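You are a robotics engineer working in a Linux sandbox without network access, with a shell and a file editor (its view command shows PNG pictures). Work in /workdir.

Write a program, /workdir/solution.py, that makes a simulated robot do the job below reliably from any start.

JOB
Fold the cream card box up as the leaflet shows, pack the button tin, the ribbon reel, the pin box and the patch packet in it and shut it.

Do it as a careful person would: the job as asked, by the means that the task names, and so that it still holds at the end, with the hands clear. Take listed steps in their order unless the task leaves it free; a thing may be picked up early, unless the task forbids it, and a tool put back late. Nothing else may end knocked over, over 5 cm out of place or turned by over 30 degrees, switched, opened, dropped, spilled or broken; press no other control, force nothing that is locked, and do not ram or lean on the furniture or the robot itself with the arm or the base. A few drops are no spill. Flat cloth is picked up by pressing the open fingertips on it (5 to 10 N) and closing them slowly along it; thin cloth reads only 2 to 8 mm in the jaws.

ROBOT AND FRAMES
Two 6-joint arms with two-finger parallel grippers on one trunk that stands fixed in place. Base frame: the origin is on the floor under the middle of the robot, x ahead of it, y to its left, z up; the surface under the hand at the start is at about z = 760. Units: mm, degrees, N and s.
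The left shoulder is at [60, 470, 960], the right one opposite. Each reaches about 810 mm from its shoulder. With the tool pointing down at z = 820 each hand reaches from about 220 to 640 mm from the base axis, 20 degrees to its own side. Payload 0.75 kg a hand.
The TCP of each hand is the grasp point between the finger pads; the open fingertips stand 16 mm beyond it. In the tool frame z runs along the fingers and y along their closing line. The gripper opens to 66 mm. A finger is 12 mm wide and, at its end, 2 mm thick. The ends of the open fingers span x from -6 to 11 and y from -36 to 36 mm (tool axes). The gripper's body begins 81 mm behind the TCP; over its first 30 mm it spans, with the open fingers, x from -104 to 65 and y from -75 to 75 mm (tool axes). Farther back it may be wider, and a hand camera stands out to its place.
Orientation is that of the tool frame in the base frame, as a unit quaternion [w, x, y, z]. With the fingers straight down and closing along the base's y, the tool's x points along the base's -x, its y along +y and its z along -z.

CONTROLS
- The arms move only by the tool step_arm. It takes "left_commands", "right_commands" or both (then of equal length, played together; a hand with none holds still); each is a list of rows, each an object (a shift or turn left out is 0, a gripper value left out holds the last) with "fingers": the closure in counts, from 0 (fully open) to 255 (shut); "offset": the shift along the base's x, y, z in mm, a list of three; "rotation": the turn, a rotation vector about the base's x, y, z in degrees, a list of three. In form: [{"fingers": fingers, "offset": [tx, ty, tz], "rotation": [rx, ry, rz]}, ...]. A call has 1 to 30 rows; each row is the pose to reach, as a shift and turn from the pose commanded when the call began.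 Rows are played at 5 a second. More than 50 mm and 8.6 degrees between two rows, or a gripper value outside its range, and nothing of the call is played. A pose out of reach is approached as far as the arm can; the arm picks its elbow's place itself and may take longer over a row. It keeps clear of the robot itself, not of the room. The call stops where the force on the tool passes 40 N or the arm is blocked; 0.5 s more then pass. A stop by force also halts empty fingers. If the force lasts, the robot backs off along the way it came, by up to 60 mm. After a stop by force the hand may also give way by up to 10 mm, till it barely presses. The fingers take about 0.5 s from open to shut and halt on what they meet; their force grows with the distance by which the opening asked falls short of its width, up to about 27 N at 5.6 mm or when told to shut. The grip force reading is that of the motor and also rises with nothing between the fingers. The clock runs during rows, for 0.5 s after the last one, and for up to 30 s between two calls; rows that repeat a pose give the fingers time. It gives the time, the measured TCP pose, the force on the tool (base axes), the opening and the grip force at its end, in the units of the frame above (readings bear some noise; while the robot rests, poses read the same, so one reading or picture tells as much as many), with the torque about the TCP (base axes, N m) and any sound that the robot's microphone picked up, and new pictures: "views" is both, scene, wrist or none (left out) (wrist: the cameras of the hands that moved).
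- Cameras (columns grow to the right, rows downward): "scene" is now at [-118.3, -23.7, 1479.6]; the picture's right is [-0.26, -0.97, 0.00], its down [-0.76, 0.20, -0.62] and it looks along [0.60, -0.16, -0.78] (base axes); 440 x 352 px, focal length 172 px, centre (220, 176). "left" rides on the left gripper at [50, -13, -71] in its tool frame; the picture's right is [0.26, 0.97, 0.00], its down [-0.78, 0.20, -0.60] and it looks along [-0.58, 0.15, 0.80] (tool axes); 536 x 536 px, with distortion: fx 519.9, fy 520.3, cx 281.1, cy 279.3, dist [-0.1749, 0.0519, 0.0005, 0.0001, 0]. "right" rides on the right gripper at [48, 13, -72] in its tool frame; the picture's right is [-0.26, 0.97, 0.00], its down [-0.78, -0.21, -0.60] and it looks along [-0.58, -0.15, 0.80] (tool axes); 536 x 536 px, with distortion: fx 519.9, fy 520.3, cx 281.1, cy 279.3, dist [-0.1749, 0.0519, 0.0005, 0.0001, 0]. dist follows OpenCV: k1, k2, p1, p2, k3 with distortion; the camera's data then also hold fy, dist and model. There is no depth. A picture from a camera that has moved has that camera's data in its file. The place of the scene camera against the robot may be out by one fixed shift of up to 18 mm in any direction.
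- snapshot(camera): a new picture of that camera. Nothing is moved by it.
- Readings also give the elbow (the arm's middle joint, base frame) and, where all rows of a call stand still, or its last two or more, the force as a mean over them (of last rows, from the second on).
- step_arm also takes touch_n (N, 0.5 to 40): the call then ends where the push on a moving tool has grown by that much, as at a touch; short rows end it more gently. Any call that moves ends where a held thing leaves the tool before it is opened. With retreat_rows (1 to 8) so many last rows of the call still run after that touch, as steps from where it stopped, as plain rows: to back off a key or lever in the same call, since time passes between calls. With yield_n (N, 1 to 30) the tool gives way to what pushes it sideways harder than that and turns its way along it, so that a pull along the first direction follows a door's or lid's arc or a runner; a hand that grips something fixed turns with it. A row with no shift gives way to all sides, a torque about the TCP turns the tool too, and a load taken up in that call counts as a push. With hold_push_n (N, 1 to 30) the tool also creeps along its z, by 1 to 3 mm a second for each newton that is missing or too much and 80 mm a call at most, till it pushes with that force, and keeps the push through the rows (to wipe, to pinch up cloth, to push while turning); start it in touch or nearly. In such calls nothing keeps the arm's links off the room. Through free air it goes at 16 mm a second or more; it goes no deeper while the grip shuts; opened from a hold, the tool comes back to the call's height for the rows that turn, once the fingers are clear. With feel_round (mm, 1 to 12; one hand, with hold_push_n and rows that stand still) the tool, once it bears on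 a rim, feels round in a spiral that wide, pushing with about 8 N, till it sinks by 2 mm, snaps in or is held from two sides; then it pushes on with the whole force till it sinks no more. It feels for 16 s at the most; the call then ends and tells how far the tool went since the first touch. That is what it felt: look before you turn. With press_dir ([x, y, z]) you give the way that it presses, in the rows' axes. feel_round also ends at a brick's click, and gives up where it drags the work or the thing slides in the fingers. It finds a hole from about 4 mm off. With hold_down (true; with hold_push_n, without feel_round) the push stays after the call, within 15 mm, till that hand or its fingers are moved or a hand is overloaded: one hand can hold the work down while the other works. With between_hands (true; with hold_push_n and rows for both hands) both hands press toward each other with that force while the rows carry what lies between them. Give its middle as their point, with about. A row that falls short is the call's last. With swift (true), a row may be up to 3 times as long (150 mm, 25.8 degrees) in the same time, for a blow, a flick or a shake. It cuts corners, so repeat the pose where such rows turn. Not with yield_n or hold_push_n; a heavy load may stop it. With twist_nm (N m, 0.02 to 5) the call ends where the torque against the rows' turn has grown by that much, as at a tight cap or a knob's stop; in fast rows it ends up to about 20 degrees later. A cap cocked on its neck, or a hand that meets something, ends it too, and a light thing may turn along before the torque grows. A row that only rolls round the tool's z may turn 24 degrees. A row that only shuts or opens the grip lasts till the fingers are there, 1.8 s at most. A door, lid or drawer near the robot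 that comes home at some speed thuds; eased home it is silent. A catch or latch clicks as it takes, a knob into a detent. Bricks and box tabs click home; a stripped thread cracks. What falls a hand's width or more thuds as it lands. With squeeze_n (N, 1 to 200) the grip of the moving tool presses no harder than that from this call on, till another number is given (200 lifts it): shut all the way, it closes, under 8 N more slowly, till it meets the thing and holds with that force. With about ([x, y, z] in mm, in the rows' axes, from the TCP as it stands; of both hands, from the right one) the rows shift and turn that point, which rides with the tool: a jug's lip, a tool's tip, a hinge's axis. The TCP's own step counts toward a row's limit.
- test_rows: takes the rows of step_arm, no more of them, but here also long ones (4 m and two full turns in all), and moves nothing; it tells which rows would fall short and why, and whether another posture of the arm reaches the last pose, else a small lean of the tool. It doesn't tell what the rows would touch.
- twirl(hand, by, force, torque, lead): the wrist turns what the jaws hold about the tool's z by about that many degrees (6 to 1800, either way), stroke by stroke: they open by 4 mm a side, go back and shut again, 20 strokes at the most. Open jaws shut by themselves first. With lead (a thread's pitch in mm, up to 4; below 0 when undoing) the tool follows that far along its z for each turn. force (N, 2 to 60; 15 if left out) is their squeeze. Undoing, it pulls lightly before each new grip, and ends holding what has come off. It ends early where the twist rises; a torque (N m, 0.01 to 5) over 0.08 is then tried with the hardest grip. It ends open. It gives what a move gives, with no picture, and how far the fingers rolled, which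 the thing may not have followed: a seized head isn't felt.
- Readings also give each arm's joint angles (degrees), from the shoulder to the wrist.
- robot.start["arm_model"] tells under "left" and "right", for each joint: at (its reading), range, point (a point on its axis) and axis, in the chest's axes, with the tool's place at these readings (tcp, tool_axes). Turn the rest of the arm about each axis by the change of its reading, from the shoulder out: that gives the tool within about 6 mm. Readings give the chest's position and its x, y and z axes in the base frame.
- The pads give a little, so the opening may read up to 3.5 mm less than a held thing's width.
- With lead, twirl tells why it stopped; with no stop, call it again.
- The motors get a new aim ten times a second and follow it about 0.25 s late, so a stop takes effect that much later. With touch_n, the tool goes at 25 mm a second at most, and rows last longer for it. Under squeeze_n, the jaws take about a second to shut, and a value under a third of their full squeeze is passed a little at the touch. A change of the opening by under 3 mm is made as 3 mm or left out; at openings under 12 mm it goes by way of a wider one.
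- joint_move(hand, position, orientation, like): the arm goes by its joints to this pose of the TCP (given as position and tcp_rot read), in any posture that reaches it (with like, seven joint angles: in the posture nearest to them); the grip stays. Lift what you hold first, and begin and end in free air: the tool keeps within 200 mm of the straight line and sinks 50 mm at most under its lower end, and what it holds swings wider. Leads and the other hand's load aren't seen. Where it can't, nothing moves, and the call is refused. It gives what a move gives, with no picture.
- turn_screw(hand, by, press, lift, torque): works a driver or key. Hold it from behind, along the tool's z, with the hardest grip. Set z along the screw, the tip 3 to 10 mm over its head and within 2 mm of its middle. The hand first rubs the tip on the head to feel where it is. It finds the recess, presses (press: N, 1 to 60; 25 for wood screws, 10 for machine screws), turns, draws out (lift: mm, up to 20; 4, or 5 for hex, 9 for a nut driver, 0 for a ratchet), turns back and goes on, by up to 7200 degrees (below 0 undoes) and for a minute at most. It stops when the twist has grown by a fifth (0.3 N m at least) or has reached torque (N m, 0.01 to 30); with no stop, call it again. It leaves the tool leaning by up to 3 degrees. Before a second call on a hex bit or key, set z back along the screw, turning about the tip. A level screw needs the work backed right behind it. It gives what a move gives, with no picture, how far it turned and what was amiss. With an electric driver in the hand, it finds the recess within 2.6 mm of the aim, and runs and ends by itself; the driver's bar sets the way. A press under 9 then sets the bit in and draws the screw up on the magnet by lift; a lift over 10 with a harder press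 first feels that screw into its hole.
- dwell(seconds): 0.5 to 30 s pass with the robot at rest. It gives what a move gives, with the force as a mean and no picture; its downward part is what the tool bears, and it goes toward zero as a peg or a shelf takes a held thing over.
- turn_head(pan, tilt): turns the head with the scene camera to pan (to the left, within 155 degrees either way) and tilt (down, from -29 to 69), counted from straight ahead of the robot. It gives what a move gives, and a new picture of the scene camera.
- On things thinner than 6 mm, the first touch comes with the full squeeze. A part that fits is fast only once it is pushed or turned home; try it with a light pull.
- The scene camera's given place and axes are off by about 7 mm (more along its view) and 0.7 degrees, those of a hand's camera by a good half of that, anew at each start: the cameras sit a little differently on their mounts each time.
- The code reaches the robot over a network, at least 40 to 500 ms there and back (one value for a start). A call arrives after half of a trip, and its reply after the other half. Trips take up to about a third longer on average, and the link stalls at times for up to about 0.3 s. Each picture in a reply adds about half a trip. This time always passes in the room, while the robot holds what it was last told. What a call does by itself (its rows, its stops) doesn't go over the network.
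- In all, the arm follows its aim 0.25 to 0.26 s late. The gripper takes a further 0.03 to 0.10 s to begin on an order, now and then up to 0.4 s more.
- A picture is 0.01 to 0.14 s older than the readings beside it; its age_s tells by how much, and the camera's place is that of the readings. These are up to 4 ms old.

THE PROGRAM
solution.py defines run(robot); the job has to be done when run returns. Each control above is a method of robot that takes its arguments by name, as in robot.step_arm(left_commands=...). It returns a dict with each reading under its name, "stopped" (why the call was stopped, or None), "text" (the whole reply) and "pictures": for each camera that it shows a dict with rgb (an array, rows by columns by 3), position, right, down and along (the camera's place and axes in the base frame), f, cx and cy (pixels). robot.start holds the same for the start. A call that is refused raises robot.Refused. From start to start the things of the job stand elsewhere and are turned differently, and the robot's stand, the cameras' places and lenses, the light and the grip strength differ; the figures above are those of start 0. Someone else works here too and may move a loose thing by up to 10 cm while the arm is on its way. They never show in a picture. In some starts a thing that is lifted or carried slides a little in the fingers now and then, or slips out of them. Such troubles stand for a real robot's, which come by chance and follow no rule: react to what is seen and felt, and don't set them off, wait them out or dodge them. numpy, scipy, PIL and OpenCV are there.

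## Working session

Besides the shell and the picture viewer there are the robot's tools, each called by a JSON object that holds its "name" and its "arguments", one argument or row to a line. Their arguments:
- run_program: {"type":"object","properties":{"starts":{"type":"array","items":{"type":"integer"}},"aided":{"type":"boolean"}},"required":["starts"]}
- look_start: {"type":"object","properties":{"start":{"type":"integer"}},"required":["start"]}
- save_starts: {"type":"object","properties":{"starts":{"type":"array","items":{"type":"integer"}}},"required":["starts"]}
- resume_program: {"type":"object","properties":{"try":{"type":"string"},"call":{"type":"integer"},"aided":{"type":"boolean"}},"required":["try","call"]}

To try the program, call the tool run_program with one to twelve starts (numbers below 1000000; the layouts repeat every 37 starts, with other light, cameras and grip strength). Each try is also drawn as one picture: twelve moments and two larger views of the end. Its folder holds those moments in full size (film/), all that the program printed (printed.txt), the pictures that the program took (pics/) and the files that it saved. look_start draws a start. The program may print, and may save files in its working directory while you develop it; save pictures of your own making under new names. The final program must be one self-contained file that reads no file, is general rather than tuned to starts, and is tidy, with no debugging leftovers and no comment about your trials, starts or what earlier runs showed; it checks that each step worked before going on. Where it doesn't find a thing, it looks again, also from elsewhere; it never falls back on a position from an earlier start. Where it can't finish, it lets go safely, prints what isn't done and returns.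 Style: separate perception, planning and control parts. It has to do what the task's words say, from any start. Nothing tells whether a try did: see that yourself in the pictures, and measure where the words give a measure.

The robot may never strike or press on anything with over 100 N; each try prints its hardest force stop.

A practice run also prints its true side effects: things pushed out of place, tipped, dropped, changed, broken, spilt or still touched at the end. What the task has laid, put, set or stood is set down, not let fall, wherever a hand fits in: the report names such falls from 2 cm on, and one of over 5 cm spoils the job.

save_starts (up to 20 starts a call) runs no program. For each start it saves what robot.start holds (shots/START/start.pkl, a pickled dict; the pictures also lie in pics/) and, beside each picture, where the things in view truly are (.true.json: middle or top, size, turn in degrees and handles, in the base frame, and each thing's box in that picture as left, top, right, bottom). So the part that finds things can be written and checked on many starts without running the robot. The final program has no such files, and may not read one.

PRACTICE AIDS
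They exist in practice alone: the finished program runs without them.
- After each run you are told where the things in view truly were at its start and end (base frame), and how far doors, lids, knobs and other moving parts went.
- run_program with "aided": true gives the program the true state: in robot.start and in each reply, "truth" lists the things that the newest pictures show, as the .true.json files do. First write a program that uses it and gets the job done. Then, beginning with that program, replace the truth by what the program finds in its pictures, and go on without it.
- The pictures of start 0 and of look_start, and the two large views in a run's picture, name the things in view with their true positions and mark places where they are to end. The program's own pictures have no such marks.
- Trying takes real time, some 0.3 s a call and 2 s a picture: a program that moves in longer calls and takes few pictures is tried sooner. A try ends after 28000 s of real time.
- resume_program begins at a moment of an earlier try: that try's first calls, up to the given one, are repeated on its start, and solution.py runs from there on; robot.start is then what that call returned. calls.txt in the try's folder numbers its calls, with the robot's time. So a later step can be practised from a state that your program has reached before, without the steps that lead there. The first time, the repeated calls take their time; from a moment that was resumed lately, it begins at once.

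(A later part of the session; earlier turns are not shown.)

View /workdir/v/a.png

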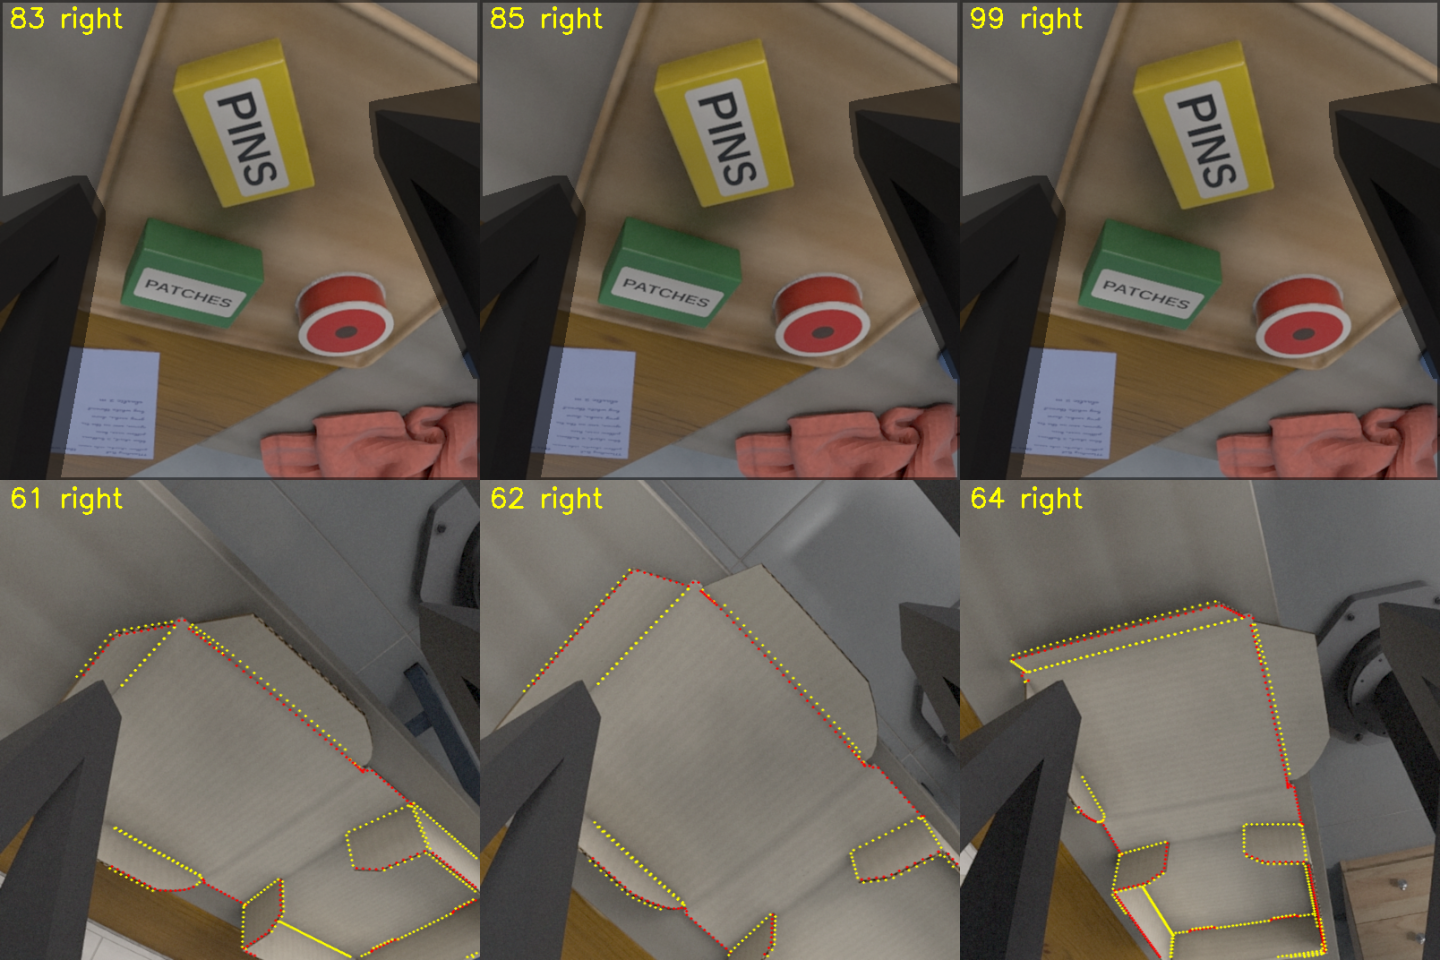

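```bash
cd /workdir; wc -l src/*.py; cat src/d_control.py
```

```text
   387 src/a_geometry.py
   458 src/b_perception.py
   450 src/c_planning.py
   443 src/d_control.py
   459 src/e_job.py
  2197 total


# ======================================================================================
# Control
# ======================================================================================

class Link:
    """The robot, and its newest reply."""

    def __init__(self, robot):
        self.robot = robot
        self.reply = robot.start
        self.clicks = 0
        self.hands = []

    def call(self, control, **arguments):
        reply = getattr(self.robot, control)(**arguments)
        if 'left_position' in reply:
            self.reply = reply
        self.clicks += sum(line.count('click') for line in re.findall('heard.*', reply['text']))
        return reply

    def picture(self, camera):
        return self.call('snapshot', camera=camera)['pictures'][camera]


class Hand:
    """Moves one soft arm along true poses: its orders allow for sag, friction and the push that is wanted."""

    def __init__(self, link, side, room):
        self.link, self.side, self.room, self.arm = link, side, room, Arm(side)
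        self.q = self.joints()  # what the arm is meant to be at
        self.gap = OPEN
        self.push = np.zeros(3)
        self.slack = np.zeros(6)  # at which end of its friction each joint stands
        self.bias = np.zeros(6)
        self.ordered = forward(side, self.q - SAG * weight_torques(joint_frames(side, self.q)))
        self.in_step = False  # whether the robot's commanded pose is known to be self.ordered
        link.hands.append(self)

    def reading(self, name):
        return self.link.reply[self.side + '_' + name]

    def read_pose(self):
        w, x, y, z = self.reading('tcp_rot')
        return pose(Rotation.from_quat((x, y, z, w)).as_matrix(), self.reading('position'))

    def joints(self):
        return inverse(self.side, self.read_pose())

    def now(self):
        return self.arm.tool(self.joints())

    def aim(self):
        return self.arm.tool(self.q)

    def opening(self):
        return self.reading('finger_gap')

    def force(self):
        return np.array(self.link.reply.get(self.side + '_mean force', self.reading('wrist_force')))

    def tipping(self):
        """The torque on the hand about the point between its fingertips."""
        return self.reading('moment') - np.cross(self.now()[:3, :3] @ TIP, self.force()) / 1000

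    def error(self):
        return apply(self.now(), TIP) - apply(self.aim(), TIP)

    def order(self, q):
        """The pose to command so that the joints come to q and the fingertips push with self.push."""
        chain = joint_frames(self.side, q)
        weight, load = weight_torques(chain), torques(chain, apply(chain[-1], TIP), self.push)
        loaded = 1.7 * np.clip(load / 4, -1, 1)
        self.slack = np.clip(self.slack + 5 * (q - self.q) + np.clip(0.15 * load, -0.4, 0.4),
                             np.maximum(loaded, 0) - 1, np.minimum(loaded, 0) + 1)
        self.q = q
        friction = np.array([0.18, 0.2 + 0.085 * abs(weight[1]), 0.33, 0.2, 0.23, 0.15])
        return forward(self.side, q - SAG * weight + COMPLIANCE * load + self.slack * friction + self.bias)

    def row(self, T, gap):
        return {'offset': (T[:3, 3] - self.ordered[:3, 3]).tolist(),
                'rotation': rotvec(T[:3, :3] @ self.ordered[:3, :3].T).tolist(),
                'fingers': float(np.clip((65.9 - gap) / 0.2595, 0, 255)) if gap > 0 else 255.0}

    def send(self, orders, **options):
        """Plays (pose, gap) orders, while another hand keeps up its push.  Tells whether they ran to their end."""
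        while orders:
            distance, angle = apart(self.ordered, orders[0][0])
            steps = int(max(distance / 45, angle / 8)) + 1
            orders = [(blend(self.ordered, orders[0][0], k / steps), orders[0][1]) for k in range(1, steps)] + orders
            played = {self: orders[:30]}
            played.update({other: [(other.order(other.q), other.gap)] * len(played[self])
                           for other in self.link.hands if other is not self and other.push.any()})
            reply = self.link.call('step_arm', **options, **{
                hand.side + '_commands': [hand.row(*order) for order in rows] for hand, rows in played.items()})
            done = len(played[self])
            if 'out of reach' in reply['text']:
                self.in_step = False
            for hand, rows in played.items():
                hand.ordered = rows[-1][0]
            if reply['stopped']:  # a stop sets the commanded pose of both hands to the measured one
                for hand in self.link.hands:
                    hand.ordered, hand.in_step = hand.read_pose(), False
            if reply['stopped'] and 'held thing left' not in reply['stopped']:
                for hand in self.link.hands:
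                    hand.q, hand.push, hand.slack, hand.bias = hand.joints(), np.zeros(3), np.zeros(6), np.zeros(6)
                return False
            if reply['stopped']:
                done = int(re.search(r'row (\d+)', reply['stopped']).group(1)) - 1
            orders = orders[done:]
        return True

    def follow(self, path, speed=6.0, gap=None, hold=0, push=(0, 0, 0), **options):
        """Goes along poses, or (pose, gap) pairs, at speed mm a row, and stays for hold more rows."""
        if gap is not None:
            self.gap = gap
        waypoints, start = [], self.aim()
        for item in path:
            T, end_gap = item if isinstance(item, tuple) else (item, self.gap)
            distance, angle = apart(start, T)
            steps = int(max(distance / speed, angle / min(7.0, 0.6 * speed))) + 1
            waypoints += [(self.arm.joints(blend(start, T, t)), self.gap + t * (end_gap - self.gap))
                          for t in np.arange(1, steps + 1) / steps]
            start, self.gap = T, end_gap
        if any(q is None for q, _ in waypoints):
            raise Unfinished('a pose is out of the %s hand\'s reach' % self.side)
        waypoints += [(waypoints[-1][0] if waypoints else self.q, self.gap)] * hold
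        orders = []
        for q, row_gap in waypoints:
            self.push = self.push + np.clip(np.asarray(push, float) - self.push, -3, (3, 3, 6))
            orders.append((self.order(q), row_gap))
        return self.send(orders, **options)

    def travel(self, T, gap=None, hold=0):
        """A free move along a line in joint space, kept from dipping and from swinging out to the leaflet."""
        start, end = self.q, self.arm.joints(T)
        if end is None:
            raise Unfinished('a pose is out of the %s hand\'s reach' % self.side)
        floor = min(self.aim()[2, 3], T[2, 3])
        allowed = max(self.room.overreach(self.aim()), self.room.overreach(T))
        path, previous = [self.aim()], self.aim()
        for t in np.linspace(0, 1, int(abs(end - start).max() / 2) + 2)[1:]:
            plain = self.arm.tool(start + t * (end - start))
            raised = shift(min(0.0, allowed - self.room.overreach(plain)), 0, max(0.0, floor - plain[2, 3])) @ plain
            here = raised if self.arm.joints(raised) is not None else plain
            distance, angle = apart(path[-1], here)
            if distance > 34 or angle > 6.9:
                path.append(previous)
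            previous = here
        if not self.follow(path[1:] + [T], 35, gap, hold):
            raise Unfinished('the %s hand met something on its way' % self.side)
        self.get_in_step()

    def get_in_step(self):
        """After a stop the commanded pose is uncertain; in free air it can be set anew."""
        if not self.in_step or np.linalg.norm(self.error()) > 10:
            T = self.order(self.q)
            x, y, z, w = Rotation.from_matrix(T[:3, :3]).as_quat().tolist()
            self.link.call('joint_move', hand=self.side, position=T[:3, 3].tolist(), orientation=[w, x, y, z],
                           like=self.reading('joint angles'))
            self.ordered, self.in_step = T, True

    def servo(self, path, speed=3.0, within=1.2, tries=3, limit=28.0, gap=None, hold=0, **options):
        """Follows a path, then leans into what error is left.  Tells whether the hand got there."""
        self.follow(path, speed, gap, hold, **options)
        for _ in range(tries):
            error = np.linalg.norm(self.error())
            if error < within or np.linalg.norm(self.force()) > limit:
                break
            self.bias = self.bias + (self.q - self.joints()) * min(1.0, 5 / error)
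            self.follow([], hold=1, **options)
        return np.linalg.norm(self.error()) < 2 * within

    def relax(self):
        """Takes the leaning back."""
        orders, steps = [], int(abs(self.bias).max() / 0.4) + 1
        if self.bias.any():
            for self.bias in np.linspace(self.bias, np.zeros(6), steps + 1)[1:]:
                orders.append((self.order(self.q), self.gap))
        self.send(orders)

    def trimmed(self, force):
        """The push to ask for next, so that the hand comes to press down with this force."""
        return np.array([*self.push[:2], np.clip(self.push[2] - 0.6 * (force - self.force()[2]), -force - 15, 0)])

    def press(self, force, within=3.0, aside=(0, 0)):
        push = (*aside, min(self.push[2], -0.7 * force))
        for _ in range(5):
            self.follow([], hold=max(2, int(abs(push[2] - self.push[2]) / 3) + 1), push=push)
            if abs(self.force()[2] - force) < within:
                break
            push = self.trimmed(force)

    def ease_off(self, force=0.0):
        self.follow([], hold=int(np.ceil(max(abs(self.push[:2]).max() / 3, (-self.push[2] - force) / 6, 0))),
                    push=(0, 0, -force))

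    def stand(self, T, force, gap=OPEN):
        """Sets the fingertips down from above at the pose T, and presses."""
        self.servo([(above(T, 7), gap)], 10, within=1.0, tries=2)
        self.follow([T], 2)
        self.press(force)

    def over(self, T):
        """The pose straight above T at which the fingertips are clear."""
        return above(T, max(0.0, TABLE + self.room.height - apply(T, TIP)[2]))

    def toward(self, T):
        """The farthest pose on the way to T that the arm reaches."""
        steps = [blend(self.aim(), T, t) for t in np.linspace(1, 0, 11)]
        return next((step for step in steps if self.arm.ease(step) > -3), steps[-1])

    def rise(self):
        """Lets the push go and draws the hand straight up."""
        self.ease_off(min(12.0, -self.push[2]))
        self.follow([self.toward(above(self.aim(), 7))], 3)
        self.bias = np.zeros(6)
        self.follow([self.toward(self.over(self.aim()))], 18)
        self.get_in_step()

    def look(self):
        picture = self.link.picture(self.side)
        view = View(picture, self.now() @ self.arm.mount())
        view.joints = self.joints()
        view.mask_fingers(self.arm.mount(), self.opening(), 7 if self.arm.calibrated else 32)
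        return view


def level(hand, crease, depth, tilt):
    """Tilts a hand that stands on both fingertips till the outer one is just off the table.  Gives the tilt."""
    while tilt < -1.3 and hand.tipping() @ crease.axis > 0:
        tilt += 0.55
        hand.follow([crease.at(tilt, OPEN, depth)], hold=1, push=hand.push)
    return tilt


def catch_edge(hand, crease, start, depth, tilt):
    """Closes the outer finger on the panel's edge.  Gives how much farther in than planned the inner one stands."""
    gap = crease.gap(start, depth, tilt)
    hand.follow([(crease.at(tilt, gap + 2, depth), gap + 2)], 1.5, push=hand.push, squeeze_n=9)
    hand.follow([crease.at(tilt, gap, depth)], 5, gap=gap - 13, hold=4, push=hand.push)
    for raised in np.arange(tilt + 0.7, -0.6, 0.7):  # frees a fingertip that is caught on the table
        hand.follow([crease.at(raised, gap, depth)], hold=2, push=hand.push)
    return hand.opening() - gap + 1


def get_footing(hand, crease, start, force):
    """Stands the inner fingertip by the crease and catches the edge.  Gives the depth and its surplus, or None."""
    depth = wanted = crease.depth(start)
    nearest, farthest = crease.footing if start < 8 else (-np.inf, np.inf)
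    first_tilt = -3.1 if start < 12 else 0.0
    hand.travel(hand.over(crease.at(0, OPEN, depth - crease.detour)), OPEN)
    if crease.detour:
        hand.follow([crease.at(first_tilt, OPEN, depth - crease.detour, 8)], 10)
    for _ in range(3):
        hand.stand(crease.at(first_tilt, OPEN, depth), force)
        surplus = catch_edge(hand, crease, start, depth, level(hand, crease, depth, first_tilt)) if start < 32 else 0.0
        if nearest < depth + surplus < farthest:
            return depth, float(np.clip(surplus, -6, 4))
        stood, gap = crease.depth_of(hand.now(), hand.opening()), hand.opening() + 4
        hand.follow([(crease.at(0, gap, stood), gap)], 2, hand.opening(), push=hand.push)
        hand.ease_off(8)
        hand.follow([above(hand.aim(), 8)], 3)
        if surplus < -9:  # the edge is not where it was seen
            break
        depth = wanted + np.clip(stood - depth - surplus, -5, 5)
    return None


def bend(hand, crease, start, goal):
    """One stroke.  Gives the angle that the panel got to; less than planned where it slipped off the finger."""
    force = 23 if crease.depth(start) < 16 else 19
    footing = get_footing(hand, crease, start, force)
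    if footing is None:
        hand.rise()
        return start
    depth, surplus = footing
    reached, tilt, gap = start, 0.0, crease.gap(start, depth, 0)
    rows = [(start, 1.5, gap + surplus)] * (start < 12) + crease.stroke(start, goal, depth + surplus)
    for part in np.array_split(rows, (len(rows) + 3) // 4) if rows else []:
        riding = start < 32 and part[0][0] - part[0][1] < 38
        path = [(crease.at(t, g - 1, depth), g - (5 if riding else 1)) for _, t, g in part]
        angle, tilt, gap = part[-1]
        ran = hand.follow(path, 6 if riding else 8, path[0][1] if riding else None,
                          push=hand.trimmed(force if angle < 140 else force + 4), squeeze_n=11 if riding else 25)
        if not ran or (riding and hand.opening() < gap - 7):
            break
        reached = angle

    hand.ease_off(8)  # opening the tilted jaws drives the inner fingertip down
    gap = min(OPEN, hand.opening() + 6)
    hand.follow([(crease.at(tilt, gap, depth), gap)], 2, hand.opening(), push=hand.push)
    hand.follow([(crease.at(t, OPEN, depth), OPEN) for t in (min(tilt, 25), 0)], 5, push=hand.push)
    hand.rise()
    return reached


def sweep_ear(hand, rows):
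    hand.travel(hand.over(rows[0][0]), OPEN)
    hand.stand(rows[0][0], 23)
    if all(hand.follow([row], 7, push=hand.trimmed(23), squeeze_n=12) for row in rows[1:9]):
        hand.follow([rows[9][0]], gap=0, hold=3, push=hand.push)
        hand.follow(rows[7:3:-1], 4, gap=12, push=(0, 0, -14))
    hand.follow([], gap=62.0, hold=2)
    hand.rise()


def drag(hand, path):
    """Takes the box by a wall and draws it over the table.  Tells whether the jaws held the card."""
    hand.travel(hand.over(path[0]), 34.0)
    hand.follow(path[:1], 9)
    hand.follow([], gap=0, hold=6, squeeze_n=25)
    held = hand.reading('grasp_force') > 10 and hand.opening() < 8
    if held:
        hand.servo(path[1:], 7, within=2.0, tries=2)
        hand.relax()
    hand.follow([], gap=34.0, hold=3)
    hand.rise()
    return held


def raise_wall(hand, lift, lay, inward):
    """Stands the front wall up and lays the inner wall over the ears, as far as it goes with ease."""
    hand.travel(drawn_back(lift[0][0], 95), OPEN)
    hand.servo(lift[:1], 10, within=2.0, tries=1)
    hand.servo(lift[1:], 4, within=2.0, limit=14, push=3 * inward)
    for step in lay:
        hand.servo([step], within=2.0, limit=14, tries=2, squeeze_n=16)
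        if hand.force()[2] > 16 or hand.reading('grasp_force') > 8:
            break


def swing_down(hand, path):
    hand.follow([(hand.over(path[0][0]), path[0][1])], 15)
    hand.servo(path[:1], 8, tries=2)
    for step in path[1:]:
        hand.servo([step], within=2.5, limit=24, tries=2, squeeze_n=20)


def press_top(presser, press, holder, inward):
    """Presses on the top of the front wall while the other hand's jaws work the tabs over their slots.

    Tells whether they were heard to click.
    """
    clicks = presser.link.clicks
    presser.relax()
    presser.follow([drawn_back(presser.aim(), 70)], 8)
    presser.travel(press[0], 0.0)
    presser.servo(press[1:2], 5, tries=2)
    presser.follow(press[2:], 2)
    for force in (26, 29, 31, 33, 34):
        holder.follow([], gap=13.0, hold=2)
        if presser.link.clicks >= clicks + 2:
            break
        presser.press(force, within=2.0, aside=0.4 * force * inward[:2])
        holder.follow([], gap=0.0, hold=5, squeeze_n=20)
    holder.follow([], gap=34.0, hold=2)
    holder.relax()
    holder.rise()
    presser.rise()
    return presser.link.clicks > clicks


def pinch_corner(hand, rows):
    hand.travel(hand.over(rows[0][0]), OPEN)
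    hand.servo(rows[:1], 10, within=2.0, tries=1)
    hand.follow(rows[1:4], 5, squeeze_n=25)
    hand.follow(rows[4:], 3, hold=3)
    hand.follow(rows[3:0:-1], 6)
    hand.rise()


def grip_card(hand, T, approach=70):
    """Comes along the fingers to a wall or flap and shuts the jaws on it.  Tells whether they hold card."""
    hand.travel(drawn_back(T, approach), 36.0)
    hand.servo([T], 8, within=1.5, tries=2)
    hand.follow([], gap=0.0, hold=6, squeeze_n=27)
    return hand.reading('grasp_force') > 10 and hand.opening() < 8


def let_go(hand, length=70):
    """Takes the push back, opens the jaws and draws them off along the fingers."""
    hand.ease_off()
    hand.relax()
    hand.follow([], gap=36.0 if hand.reading('grasp_force') > 5 and hand.opening() > 1 else None, hold=3)
    hand.follow([drawn_back(hand.aim(), length)], 10)
    hand.get_in_step()


def lower(hand, T):
    """Goes straight down to a pose, stage by stage.  Tells whether the way was free."""
    for height in (46, 26, 6):
        if hand.aim()[2, 3] > T[2, 3] + height:
            hand.follow([above(T, height)], 7)
            if hand.error()[2] > 12:
                return False
    hand.servo([], within=1.0, tries=2, limit=14)
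    hand.follow([T], 2, hold=1)
    return hand.error()[2] < 12


def holding(hand, hold):
    return abs(hand.opening() - hold.width + 1) < 5 and hand.reading('grasp_force') > 3


def take(hand, hold, thing):
    """Grips a thing from above and lifts it.  Tells whether it came along."""
    T = hold.on(thing)
    hand.servo([(above(T, 50), hold.wide)], 10, tries=1)
    if lower(hand, T):
        hand.follow([], gap=0.0, hold=8, squeeze_n=14)
    if not holding(hand, hold):
        hand.follow([], gap=hold.wide, hold=3)
    hand.relax()
    hand.follow([above(T, 8)], 3)
    hand.follow([above(T, hold.LIFT)], 10)
    return hand.gap == 0 and holding(hand, hold)


def put(hand, hold, thing):
    """Carries a held thing to its place and sets it down.  Tells whether the hand is rid of it."""
    T = hold.on(thing)
    hand.travel(above(T, hold.LIFT))
    hand.servo([], within=1.5, tries=2)
    if holding(hand, hold) and (lower(hand, T) or not holding(hand, hold)):
        hand.follow([above(T, -1.5)], 2, hold=1)
        hand.follow([], gap=hold.narrow, hold=3)
        hand.follow([above(T, 26)], 5)
    hand.relax()
    hand.follow([above(T, hold.LIFT)], 10)
    return hand.gap > 0 or not holding(hand, hold)


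def release(hand):
    """Takes the push back, sets down what the jaws carry, loosens them and rises."""
    hand.ease_off()
    hand.relax()
    if hand.gap == 0 and hand.opening() > 15:
        lower(hand, above(hand.aim(), SHELF + 5 - apply(hand.aim(), TIP)[2]))
    if hand.reading('grasp_force') > 3 and hand.opening() > 1:
        hand.follow([], gap=min(OPEN, hand.opening() + 12), hold=3)
    hand.rise()
```

```bash
cd /workdir; cat src/e_job.py
```

```text
# ======================================================================================
# The job
# ======================================================================================

class Job:
    """The steps of the job.  Each looks, plans, acts, and looks again to see that it worked."""

    def __init__(self, robot):
        self.link = Link(robot)
        self.room = Room()
        self.right, self.left = Hand(self.link, 'right', self.room), Hand(self.link, 'left', self.room)
        self.box = self.tray = self.things = None
        self.scene_fix = np.eye(4)  # what the scene camera's given pose is out by
        self.station_x = self.station = None  # where the box is worked on
        self.tried = []  # tool poses in which a hand has set out to take a thing

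    def steps(self):
        return [('find the box and the tray', self.find_work),
                ('fold the sides up', self.fold_sides),
                ('fold the ears in', self.fold_ears),
                ('crease the inner wall', self.crease_hem),
                ('crease the front wall', self.crease_front),
                ('tuck the front wall in', self.tuck_front),
                ('crease the flap and the wings', self.crease_lid),
                ('raise the back wall and the lid', self.raise_lid),
                ('pack the things', self.pack),
                ('shut the box', self.shut)]

    # ---- looking

    def scene(self):
        view = View(self.link.picture('scene'))
        view.pose = self.scene_fix @ view.pose
        return view

    def survey(self, hand, x=0.0, y=0.0, panels=(), or_else=(), judge=Fit.merit, least=0.0):
        """Updates the box from the hand's camera, which looks at the place (x, y) of it and must see the panels.

        or_else lists other states that the box may be in; the one whose fit the judge rates highest is taken.
        Where less than the share least of the edges agree, the hand looks from elsewhere, and asks a little less.
        """
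        tried, doubtful = [], [name for name in panels if self.box.doubt.get(name, 0) > 5]
        aslant = ((0, -15), (0, 25), 15) if hand is self.left else ()  # the box is far for the left arm
        for distance in (310, 380, 330, 420, 350, 400):
            options = viewpoints(hand.arm, self.room, self.box.point(x, y, 10), [distance], *aslant)
            options = [(T, q) for T, q in options if all(abs(q - old).max() > 35 for old in tried)] or options
            if not options:
                continue
            T, q = min(options, key=lambda option: np.linalg.norm(option[1] - hand.q)
                       + view_cost(self.box, option[0] @ hand.arm.mount(), doubtful))
            tried.append(q)
            hand.travel(T, None if hand.gap == 0 and hand.opening() > 15 else OPEN, hold=1)
            view = hand.look()
            fit = max((find_box(view, box) for box in (self.box, *or_else)), key=judge)
            if fit.sound() and fit.agreement()[0] > least - 0.04 * len(tried):
                unseen = [name for name in doubtful if not fit.shows(name)]
                self.box = fit.result()
                self.box.doubt.update(dict.fromkeys(unseen, 12.0))
                if not unseen:
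                    return
        raise Unfinished('the box is not seen as it should be')

    def calibrate(self, hand, targets, box_known):
        """Learns how the hand truly lies from pictures of the blank."""
        views = []
        for count in (10, 7):
            for T in calibration_tour(hand.arm, self.room, self.box, targets, hand.q, count):
                hand.travel(T, OPEN, hold=2)
                views.append(hand.look())
            self.box, agreeing = calibrate_arm(hand.arm, views, self.box, box_known)
            if agreeing >= 7:
                hand.arm.calibrated = True
                return
        raise Unfinished('the %s hand\'s camera does not make out the blank' % hand.side)

    def park(self, hand):
        side = 1 if hand.side == 'left' else -1
        T = pose(rot('z', -30 * side) @ DOWN, (340, 330 * side if side > 0 else -520, 1040))
        if apart(hand.aim(), T)[0] > 5:
            hand.travel(T, OPEN)

    def alone(self, hand):
        """The hand, once the other one is out of its way."""
        self.park(self.left if hand is self.right else self.right)
        return hand

    # ---- steps

    def find_work(self):
        view = View(self.link.reply['pictures']['scene'])
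        blank, tray = find_blank(view), find_tray(view)
        if blank.agreement()[0] < 0.6 or tray is None:
            self.park(self.left)
            self.link.call('turn_head', pan=-15, tilt=52)
            view = self.scene()
            blank, tray = find_blank(view), find_tray(view)
        if blank.agreement()[0] < 0.5 or tray is None:
            raise Unfinished('they are not in sight')
        self.box = blank.box()
        self.room.leaflet_x = max(self.room.leaflet_x, self.box.pose[0, 3] + 155)
        self.park(self.left)
        self.calibrate(self.right, ((0, 60), (0, -40), (0, -170)), box_known=False)
        self.scene_fix = self.box.pose @ inv(blank.box().pose)
        view.pose = self.scene_fix @ view.pose
        self.tray, places = find_tray(view) or tray
        self.things = {name: Thing(name, (*places[name], place_of(self.tray)[2])) for name in THINGS}

        # The table reaches at least as near as what lies on it, and the box's floor has to stay on the table.
        nearest = min(self.tray_corners()[:, 0].min(), self.box.point(-147, 146, 0)[0], self.box.point(-147, -146, 0)[0])
        self.station_x = float(np.clip(nearest + 110, 388, 410))

    def tray_corners(self):
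        return apply(self.tray, [(x, y, 0) for x in (-95, 95) for y in (-95, 95)])

    def shift_box(self, x, y, yaw, within=8.0, look_at=(0, 0)):
        """Brings the box to a place, by a way that keeps off the leaflet and the tray."""
        for _ in range(4):
            here = place_of(self.box.pose)
            if np.hypot(*(here[:2] - (x, y))) < within and abs(here[2] - yaw) < within / 3:
                return
            corner = (min(x, here[0]), min(y, here[1]), yaw)
            side, path = plan_shift(self.right.arm, self.box, [corner, (x, y, yaw)])
            if drag(self.right, path):
                self.box.pose = on_table(x, y, yaw)
                self.box.expect(side, max(84.0, self.box.angles[side]), 4.0)
            self.survey(self.right, *look_at)
        raise Unfinished('the box does not go where it is drawn')

    def crease(self, name, goal, enough, look_at, strokes=12):
        """Bends a crease toward the goal, stroke by stroke, until it stays at enough, or near it and gives no more."""
        self.survey(self.right, *look_at)
        start = -np.inf
        for _ in range(strokes):
            angle = self.box.angles[name]
            if angle >= enough or enough - 6 < angle < start + 2:
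                return
            if self.station is not None:
                cramped = Crease(self.box, name).at(0, OPEN, 8)[0, 3] < NEAREST_X
                self.shift_box(*self.station, within=7 if cramped else 16, look_at=look_at)
            start = max(0.0, self.box.angles[name])
            reached = bend(self.right, plan_crease(self.right.arm, self.box, name), start, goal)
            self.box.expect(name, max(start, rest_angle(reached)), 15.0)
            for far in beyond(name)[1:]:
                if 'ear' in far and reached > 125:  # the flat wall beside it may have pressed it back
                    self.box.expect(far, -18 if reached > 155 else self.box.angles[far], 12.0)
            self.survey(self.right, *look_at, panels=[name])
        if self.box.angles[name] < enough - 8:
            raise Unfinished('the %s springs back' % name.rstrip('+-'))

    def fold_sides(self):
        """A side that is up is a handle, by which the blank is drawn to where the other one is well reached."""
        first = 1 if Crease(self.box, 'side-').at(0, OPEN, 8)[0, 3] < NEAREST_X else -1
        self.crease(signed('side', first), 162, 76, (50 * first, 20))
        self.station = (self.station_x, min(-245.0, self.tray_corners()[:, 1].min() - 230), 0.0)
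        self.shift_box(*self.station, look_at=(0, 60))
        self.park(self.right)
        self.calibrate(self.left, ((0, 90), (0, 170)), box_known=True)
        self.park(self.left)
        self.crease(signed('side', -first), 162, 76, (-50 * first, 20))

    def fold_ears(self):
        for sx, sy in ((1, -1), (1, 1), (-1, 1), (-1, -1)):
            name, side = signed('front ear' if sy > 0 else 'back ear', sx), signed('side', sx)
            for _ in range(3):
                self.shift_box(*self.station, within=20)
                sweep_ear(self.right, plan_ear(self.right.arm, self.box, sx, sy))
                self.box.expect(name, 72, 14.0)
                self.box.expect(side, min(self.box.angles[side], 74), 6.0)
                self.survey(self.right, 40 * sx, 50 * sy, panels=[name])
                if self.box.angles[name] > 62:
                    break
            else:
                raise Unfinished('an ear springs back')

    def crease_hem(self):
        self.crease('inner', 165, 82, (0, 110))

    def crease_front(self):
        self.room.height = 125.0
        self.crease('front', 84, 32, (0, 80), strokes=6)

    def tuck_front(self):
        self.station = (self.station_x, min(-238.0, self.tray_corners()[:, 1].min() - 105), 0.0)
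        for _ in range(3):
            if self.box.angles['front'] < 30:
                self.crease_front()
            self.shift_box(*self.station, look_at=(0, 60))
            for sx in (1, -1):
                if self.box.angles[signed('side', sx)] < 80:  # a pinch stands it up again
                    drag(self.right, plan_shift(self.right.arm, self.box, [place_of(self.box.pose)], [sx])[1])
                    self.box.expect(signed('side', sx), 84, 6.0)
                    self.survey(self.right, 0, 60)
            inward, tuck = -self.box.pose[:3, 1], plan_tuck(self.box)
            lift, lay = plan_wall(self.left.arm, self.box, [T for T, _ in tuck[::3]])
            anchor = tip_pose(self.box.facing(np.eye(3)), self.box.point(30, -30, CARD))
            self.right.travel(self.right.over(anchor), OPEN)
            self.right.stand(anchor, 20)
            raise_wall(self.left, lift, lay, inward)
            self.right.rise()
            swing_down(self.right, tuck)
            clicked = press_top(self.left, plan_press(self.left.arm, self.box, tuck[-1][0], self.left.q),
                                self.right, inward)
            self.park(self.left)
            sprung = self.box.but({'side+': 82, 'side-': 82, 'front ear+': 80, 'front ear-': 80, 'inner': 80}, 6.0)
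            sprung.expect('front', 40, 15.0)
            self.box, mistrust = self.box.but(TUCKED), 0.0 if clicked else 0.12
            self.survey(self.right, 0, 40, or_else=[sprung],
                        judge=lambda fit: fit.agreement()[0] - mistrust * (fit.prior.angles['front'] > 78))
            if self.box.angles['front'] > 78:
                return
        raise Unfinished('its tabs do not stay in their slots')

    def crease_lid(self):
        self.room.height = 88.0
        self.crease('flap', 104, 45, (0, -270))
        self.crease('wing+', 176, 94, (40, -230))
        self.crease('wing-', 176, 94, (-40, -230))

    def pinch_back_ears(self):
        """Takes the back ears out of the back wall's way."""
        for sx in (1, -1):
            name = signed('back ear', sx)
            for _ in range(3):
                if self.box.angles[name] < 86:
                    pinch_corner(self.right, plan_corner(self.right.arm, self.box, sx))
                    self.box.expect(name, 90, 7.0)
                    self.survey(self.right, 30 * sx, -110, panels=[name])

    def raise_lid(self):
        self.station = (self.station_x, min(-215.0, self.tray_corners()[:, 1].min() - 110), -4.0)
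        for _ in range(3):
            self.shift_box(*self.station)
            self.survey(self.alone(self.left), -30, 30)
            if grip_card(self.left, plan_anchor(self.left.arm, self.box, 35)[-1], 90):
                self.left.press(17)
                self.room.fence_y = self.box.pose[1, 3] - 20
                self.survey(self.right, 0, -130)
                self.pinch_back_ears()
                path = plan_raise(self.right.arm, self.box)
                if grip_card(self.right, path[0]):
                    self.right.follow(path[1:-2], 10, hold=8)
                    self.right.follow(path[-2:], 10)
                    self.box.expect('back', 22, 10.0)
                    self.box.expect('lid', 4, 5.5)
                    self.box.expect('flap', self.box.angles['flap'], 5.0)
                let_go(self.right)
            let_go(self.left, 90)
            self.room.height, self.room.fence_y = 160.0, np.inf
            self.survey(self.alone(self.right), 0, -60, panels=['back'])
            if self.box.closure() > 19:
                return
        raise Unfinished('the lid does not stay up')

    def note_things(self, view):
        """Updates the things that show in a picture, and gives their names."""
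        seen = [thing for thing in (find_thing(view, name) for name in THINGS) if thing]
        self.things.update({thing.name: thing for thing in seen})
        return [thing.name for thing in seen]

    def likely_places(self, name):
        """Where to look for a thing: its last place, where the scene camera sees its colour, and round about."""
        last = self.things[name].place[:2]
        yield from (last, last)
        self.park(self.alone(self.right))
        yield from colour_peaks(self.scene(), name, (430, -80), 400)
        yield from [self.box.point(0, y, 0)[:2] for y in (0, 140, -140)] + [self.tray[:2, 3]]
        yield from [last + 110 * heading(angle) for angle in range(0, 360, 60)]

    def locate(self, name):
        tried = []
        for place in self.likely_places(name):
            hand = self.left if place[1] > 60 else self.right
            options = viewpoints(hand.arm, self.room, np.r_[place, SHELF], (280, 340), pitches=(20, 35))
            options = [(T, q) for T, q in options if all(abs(q - old).max() > 50 for old in tried)] or options
            if options:
                T, q = min(options, key=lambda option: np.linalg.norm(option[1] - hand.q))
                tried = [q]
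                self.alone(hand).travel(T, OPEN, hold=1)
                if name in self.note_things(hand.look()):
                    return
        raise Unfinished('the %s is nowhere to be seen' % name)

    def packed(self, name):
        x, y, _ = apply(inv(self.box.pose), self.things[name].outline()).T
        return abs(x).max() < 82 and y.min() > -84 and y.max() < 68

    def obstacles(self, name):
        """Points that the fingers must keep off while they handle a thing."""
        edge = np.linspace(-92, 92, 30)
        rim = [point for t in edge for s in (-92, 92) for point in ((t, s, 12), (s, t, 12))]
        others = [thing.outline() for other, thing in self.things.items() if other != name]
        return np.vstack([self.box.rim(), apply(self.tray, rim)] + others)

    def plan_move(self, name):
        """The hand, hold and place for a thing: into the box, or else to where the right hand reaches it."""
        thing, obstacles = self.things[name], self.obstacles(name)
        others = [other for other in self.things.values() if other is not thing]
        plan = plan_packing(self.right.arm, self.box, thing, others, obstacles, self.tried)
        if plan:
            return (self.right, *plan)
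        for hand in (self.left, self.right):
            plan = plan_relay(hand.arm, self.right.arm, thing, obstacles, self.tried, self.station_x - 70)
            if plan:
                return (hand, *plan)
        raise Unfinished('no hand gets hold of the %s' % name)

    def move_thing(self, name):
        hand, hold, laid = self.plan_move(name)
        planned = self.things[name]
        self.tried.append(hold.on(planned))
        over = above(hold.on(planned), hold.LIFT)
        self.alone(hand).travel(next(T for T in (over @ shift(30, 0, 0), over) if hand.arm.ease(T) > 0), OPEN, hold=2)
        if name not in self.note_things(hand.look()):
            return
        thing = self.things[name]
        thing.place[2] = planned.place[2] + (0 if thing.round else wrap(thing.place[2] - planned.place[2], 180))
        if thing.size == planned.size and max(apart(thing.pose(), planned.pose())) < 14 and take(hand, hold, thing):
            self.things[name] = laid
            if not put(hand, hold, laid):
                self.things[name] = thing
                put(hand, hold, thing)
                hand.follow([], gap=hold.narrow, hold=3)
        hand.follow([hand.toward(hand.over(hand.aim()))], 18)

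    def pack(self):
        for _ in range(16):
            loose = [name for name in THINGS if not self.packed(name)]
            if not loose:
                self.survey(self.alone(self.right))
                for name in set(THINGS) - set(self.note_things(self.right.look())):
                    self.locate(name)
                if all(self.packed(name) for name in THINGS):
                    return
                continue
            name = min(loose, key=lambda other: np.hypot(*(self.things[other].place[:2] - SHOULDER['right'][:2])))
            self.locate(name)
            if not self.packed(name):
                self.move_thing(name)
                if self.packed(name):
                    self.locate(name)
                    self.survey(self.alone(self.right))
        raise Unfinished('they do not all stay in the box')

    def swing_lid(self):
        """The left hand holds the box down while the right one brings the lid over, till the wings go in."""
        left, right = self.left, self.right
        self.shift_box(*self.station, within=10)
        self.survey(self.alone(left), -30, 30)
        anchor = plan_anchor(left.arm, self.box, 53)[-1]
        left.travel(above(anchor, 45), 0.0)
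        left.servo([above(anchor, 7)], 6, tries=2)
        left.follow([anchor], 2)
        left.press(15)
        self.room.fence_y = self.box.pose[1, 3] - 20
        self.survey(right, 0, -130)
        self.room.fence_y = np.inf
        (start, gap), back = behind(self.box, self.box.closure(), 12), -42 * self.box.pose[:3, 1]
        right.travel(shift(*back + (0, 0, 150)) @ start, gap)
        right.follow([shift(*back + (0, 0, 20)) @ start, start], 10)
        right.follow([behind(self.box, angle) for angle in np.linspace(self.box.closure() + 5, 130, 13)], 8)
        left.follow([above(anchor, 10)], 2)
        let_go(left, 90)
        right.servo([behind(self.box, angle) for angle in (137, 144, 151, 158)], 6, tries=1)
        right.follow([brace(self.box, 158, wide=True)], 5, squeeze_n=27)

    def lead_flap(self, held, depth):
        """The left hand bends the flap, and the right one lowers the lid.  Tells whether the flap has gone in.

        The flap's spring is what keeps the box shut, so it is bent no farther than it takes to pass the front wall.
        """
        left, right, inward = self.left, self.right, -held.pose[:3, 1]
        right.servo([brace(held, 158)], 2, within=0.8, limit=15)
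        self.box = self.box.but({'back': 89.5})
        self.box.expect('lid', 68, 5.5)
        self.box.expect('flap', self.box.angles['flap'], 6.0)
        self.survey(left, -20, 50, least=0.7)
        path = plan_flap(left.arm, self.box, depth)
        left.travel(drawn_back(path[0], 60), 0.0)
        left.servo(path[:1], 8, within=1.5, tries=2)
        left.servo(path[1:-1], 3, within=1.5, limit=14, tries=2, push=4 * inward)
        right.servo([], limit=15)
        left.servo(path[-1:], 2, within=1.0, limit=16, push=4 * inward)
        for closure in (162, 166, 171):
            right.servo([brace(held, closure)], 2, within=1.0, limit=17, tries=4)
            left.servo([], within=1.0, limit=14, tries=1 if closure < 170 else 0, push=4 * inward)
        left.ease_off()
        left.relax()
        left.follow([shift(*-25 * inward + (0, 0, 12)) @ left.aim()], 4)
        let_go(left)
        right.relax()

        outside = self.box.but({'back': 88.0}).but({'lid': 83.0, 'flap': 55.0}, 5.5)
        self.box = outside.but({'flap': 91.0})
        self.survey(left, -20, 50, or_else=[outside])
        return self.box.angles['flap'] > 75

    def leave_lid(self, held):
        """The right hand draws off to the rear, out of the way of a lid that might spring up."""
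        inward = -held.pose[:3, 1]
        clear, gap = brace(held, 160, wide=True)
        self.right.follow([(clear, gap)], 3)
        self.room.height = 225.0
        self.right.follow([shift(*30 * inward + (0, 0, 35)) @ clear, shift(*110 * inward + (0, 0, 90)) @ clear], 10)
        self.right.rise()

    def survey_lid(self, panels=()):
        """Sees whether the lid has stayed down or sprung up."""
        sprung = self.box.but({'back': 55.0, 'lid': 55.0, 'flap': 60.0}, 12.0)
        self.box = self.box.but({'back': 88.0, 'flap': 90.0})
        self.box.expect('lid', 89, 5.5)
        self.survey(self.alone(self.right), 0, 30, panels, or_else=[sprung])

    def press_lid(self):
        T, gap = across(self.box, 0, (40, 54), (88, 54))
        self.room.height = 110.0
        self.right.travel(self.right.over(T), gap)
        self.right.servo([above(T, 8)], 8, tries=1)
        self.right.servo([T], 2, limit=10, tries=2)
        self.right.relax()
        self.right.rise()

    def shut(self):
        self.swing_lid()
        held = Box(self.box.pose)  # as the right hand has seen it
        for depth in (6, 9, 6, 12):
            if self.lead_flap(held, depth):
                break
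        self.leave_lid(held)
        self.survey_lid()
        for _ in range(3):
            if self.box.closure() > 155:
                self.press_lid()
                self.survey_lid(['lid'])
                if self.box.closure() > 174:
                    return
        raise Unfinished('the lid does not stay down')

    def finish(self):
        """Lets go of whatever a hand holds or presses on, and takes both hands clear."""
        for move, hand in itertools.product((release, self.park), (self.right, self.left)):
            try:
                move(hand)
            except (Unfinished, self.link.robot.Refused) as reason:
                print('The %s hand stays where it is: %s.' % (hand.side, reason))


def run(robot):
    job = Job(robot)
    steps = job.steps()
    try:
        while steps:
            steps[0][1]()
            steps.pop(0)
    except (Unfinished, robot.Refused) as reason:
        print('Not done: %s (%s).' % ('; '.join(text for text, _ in steps), reason))
    finally:
        job.finish()
```

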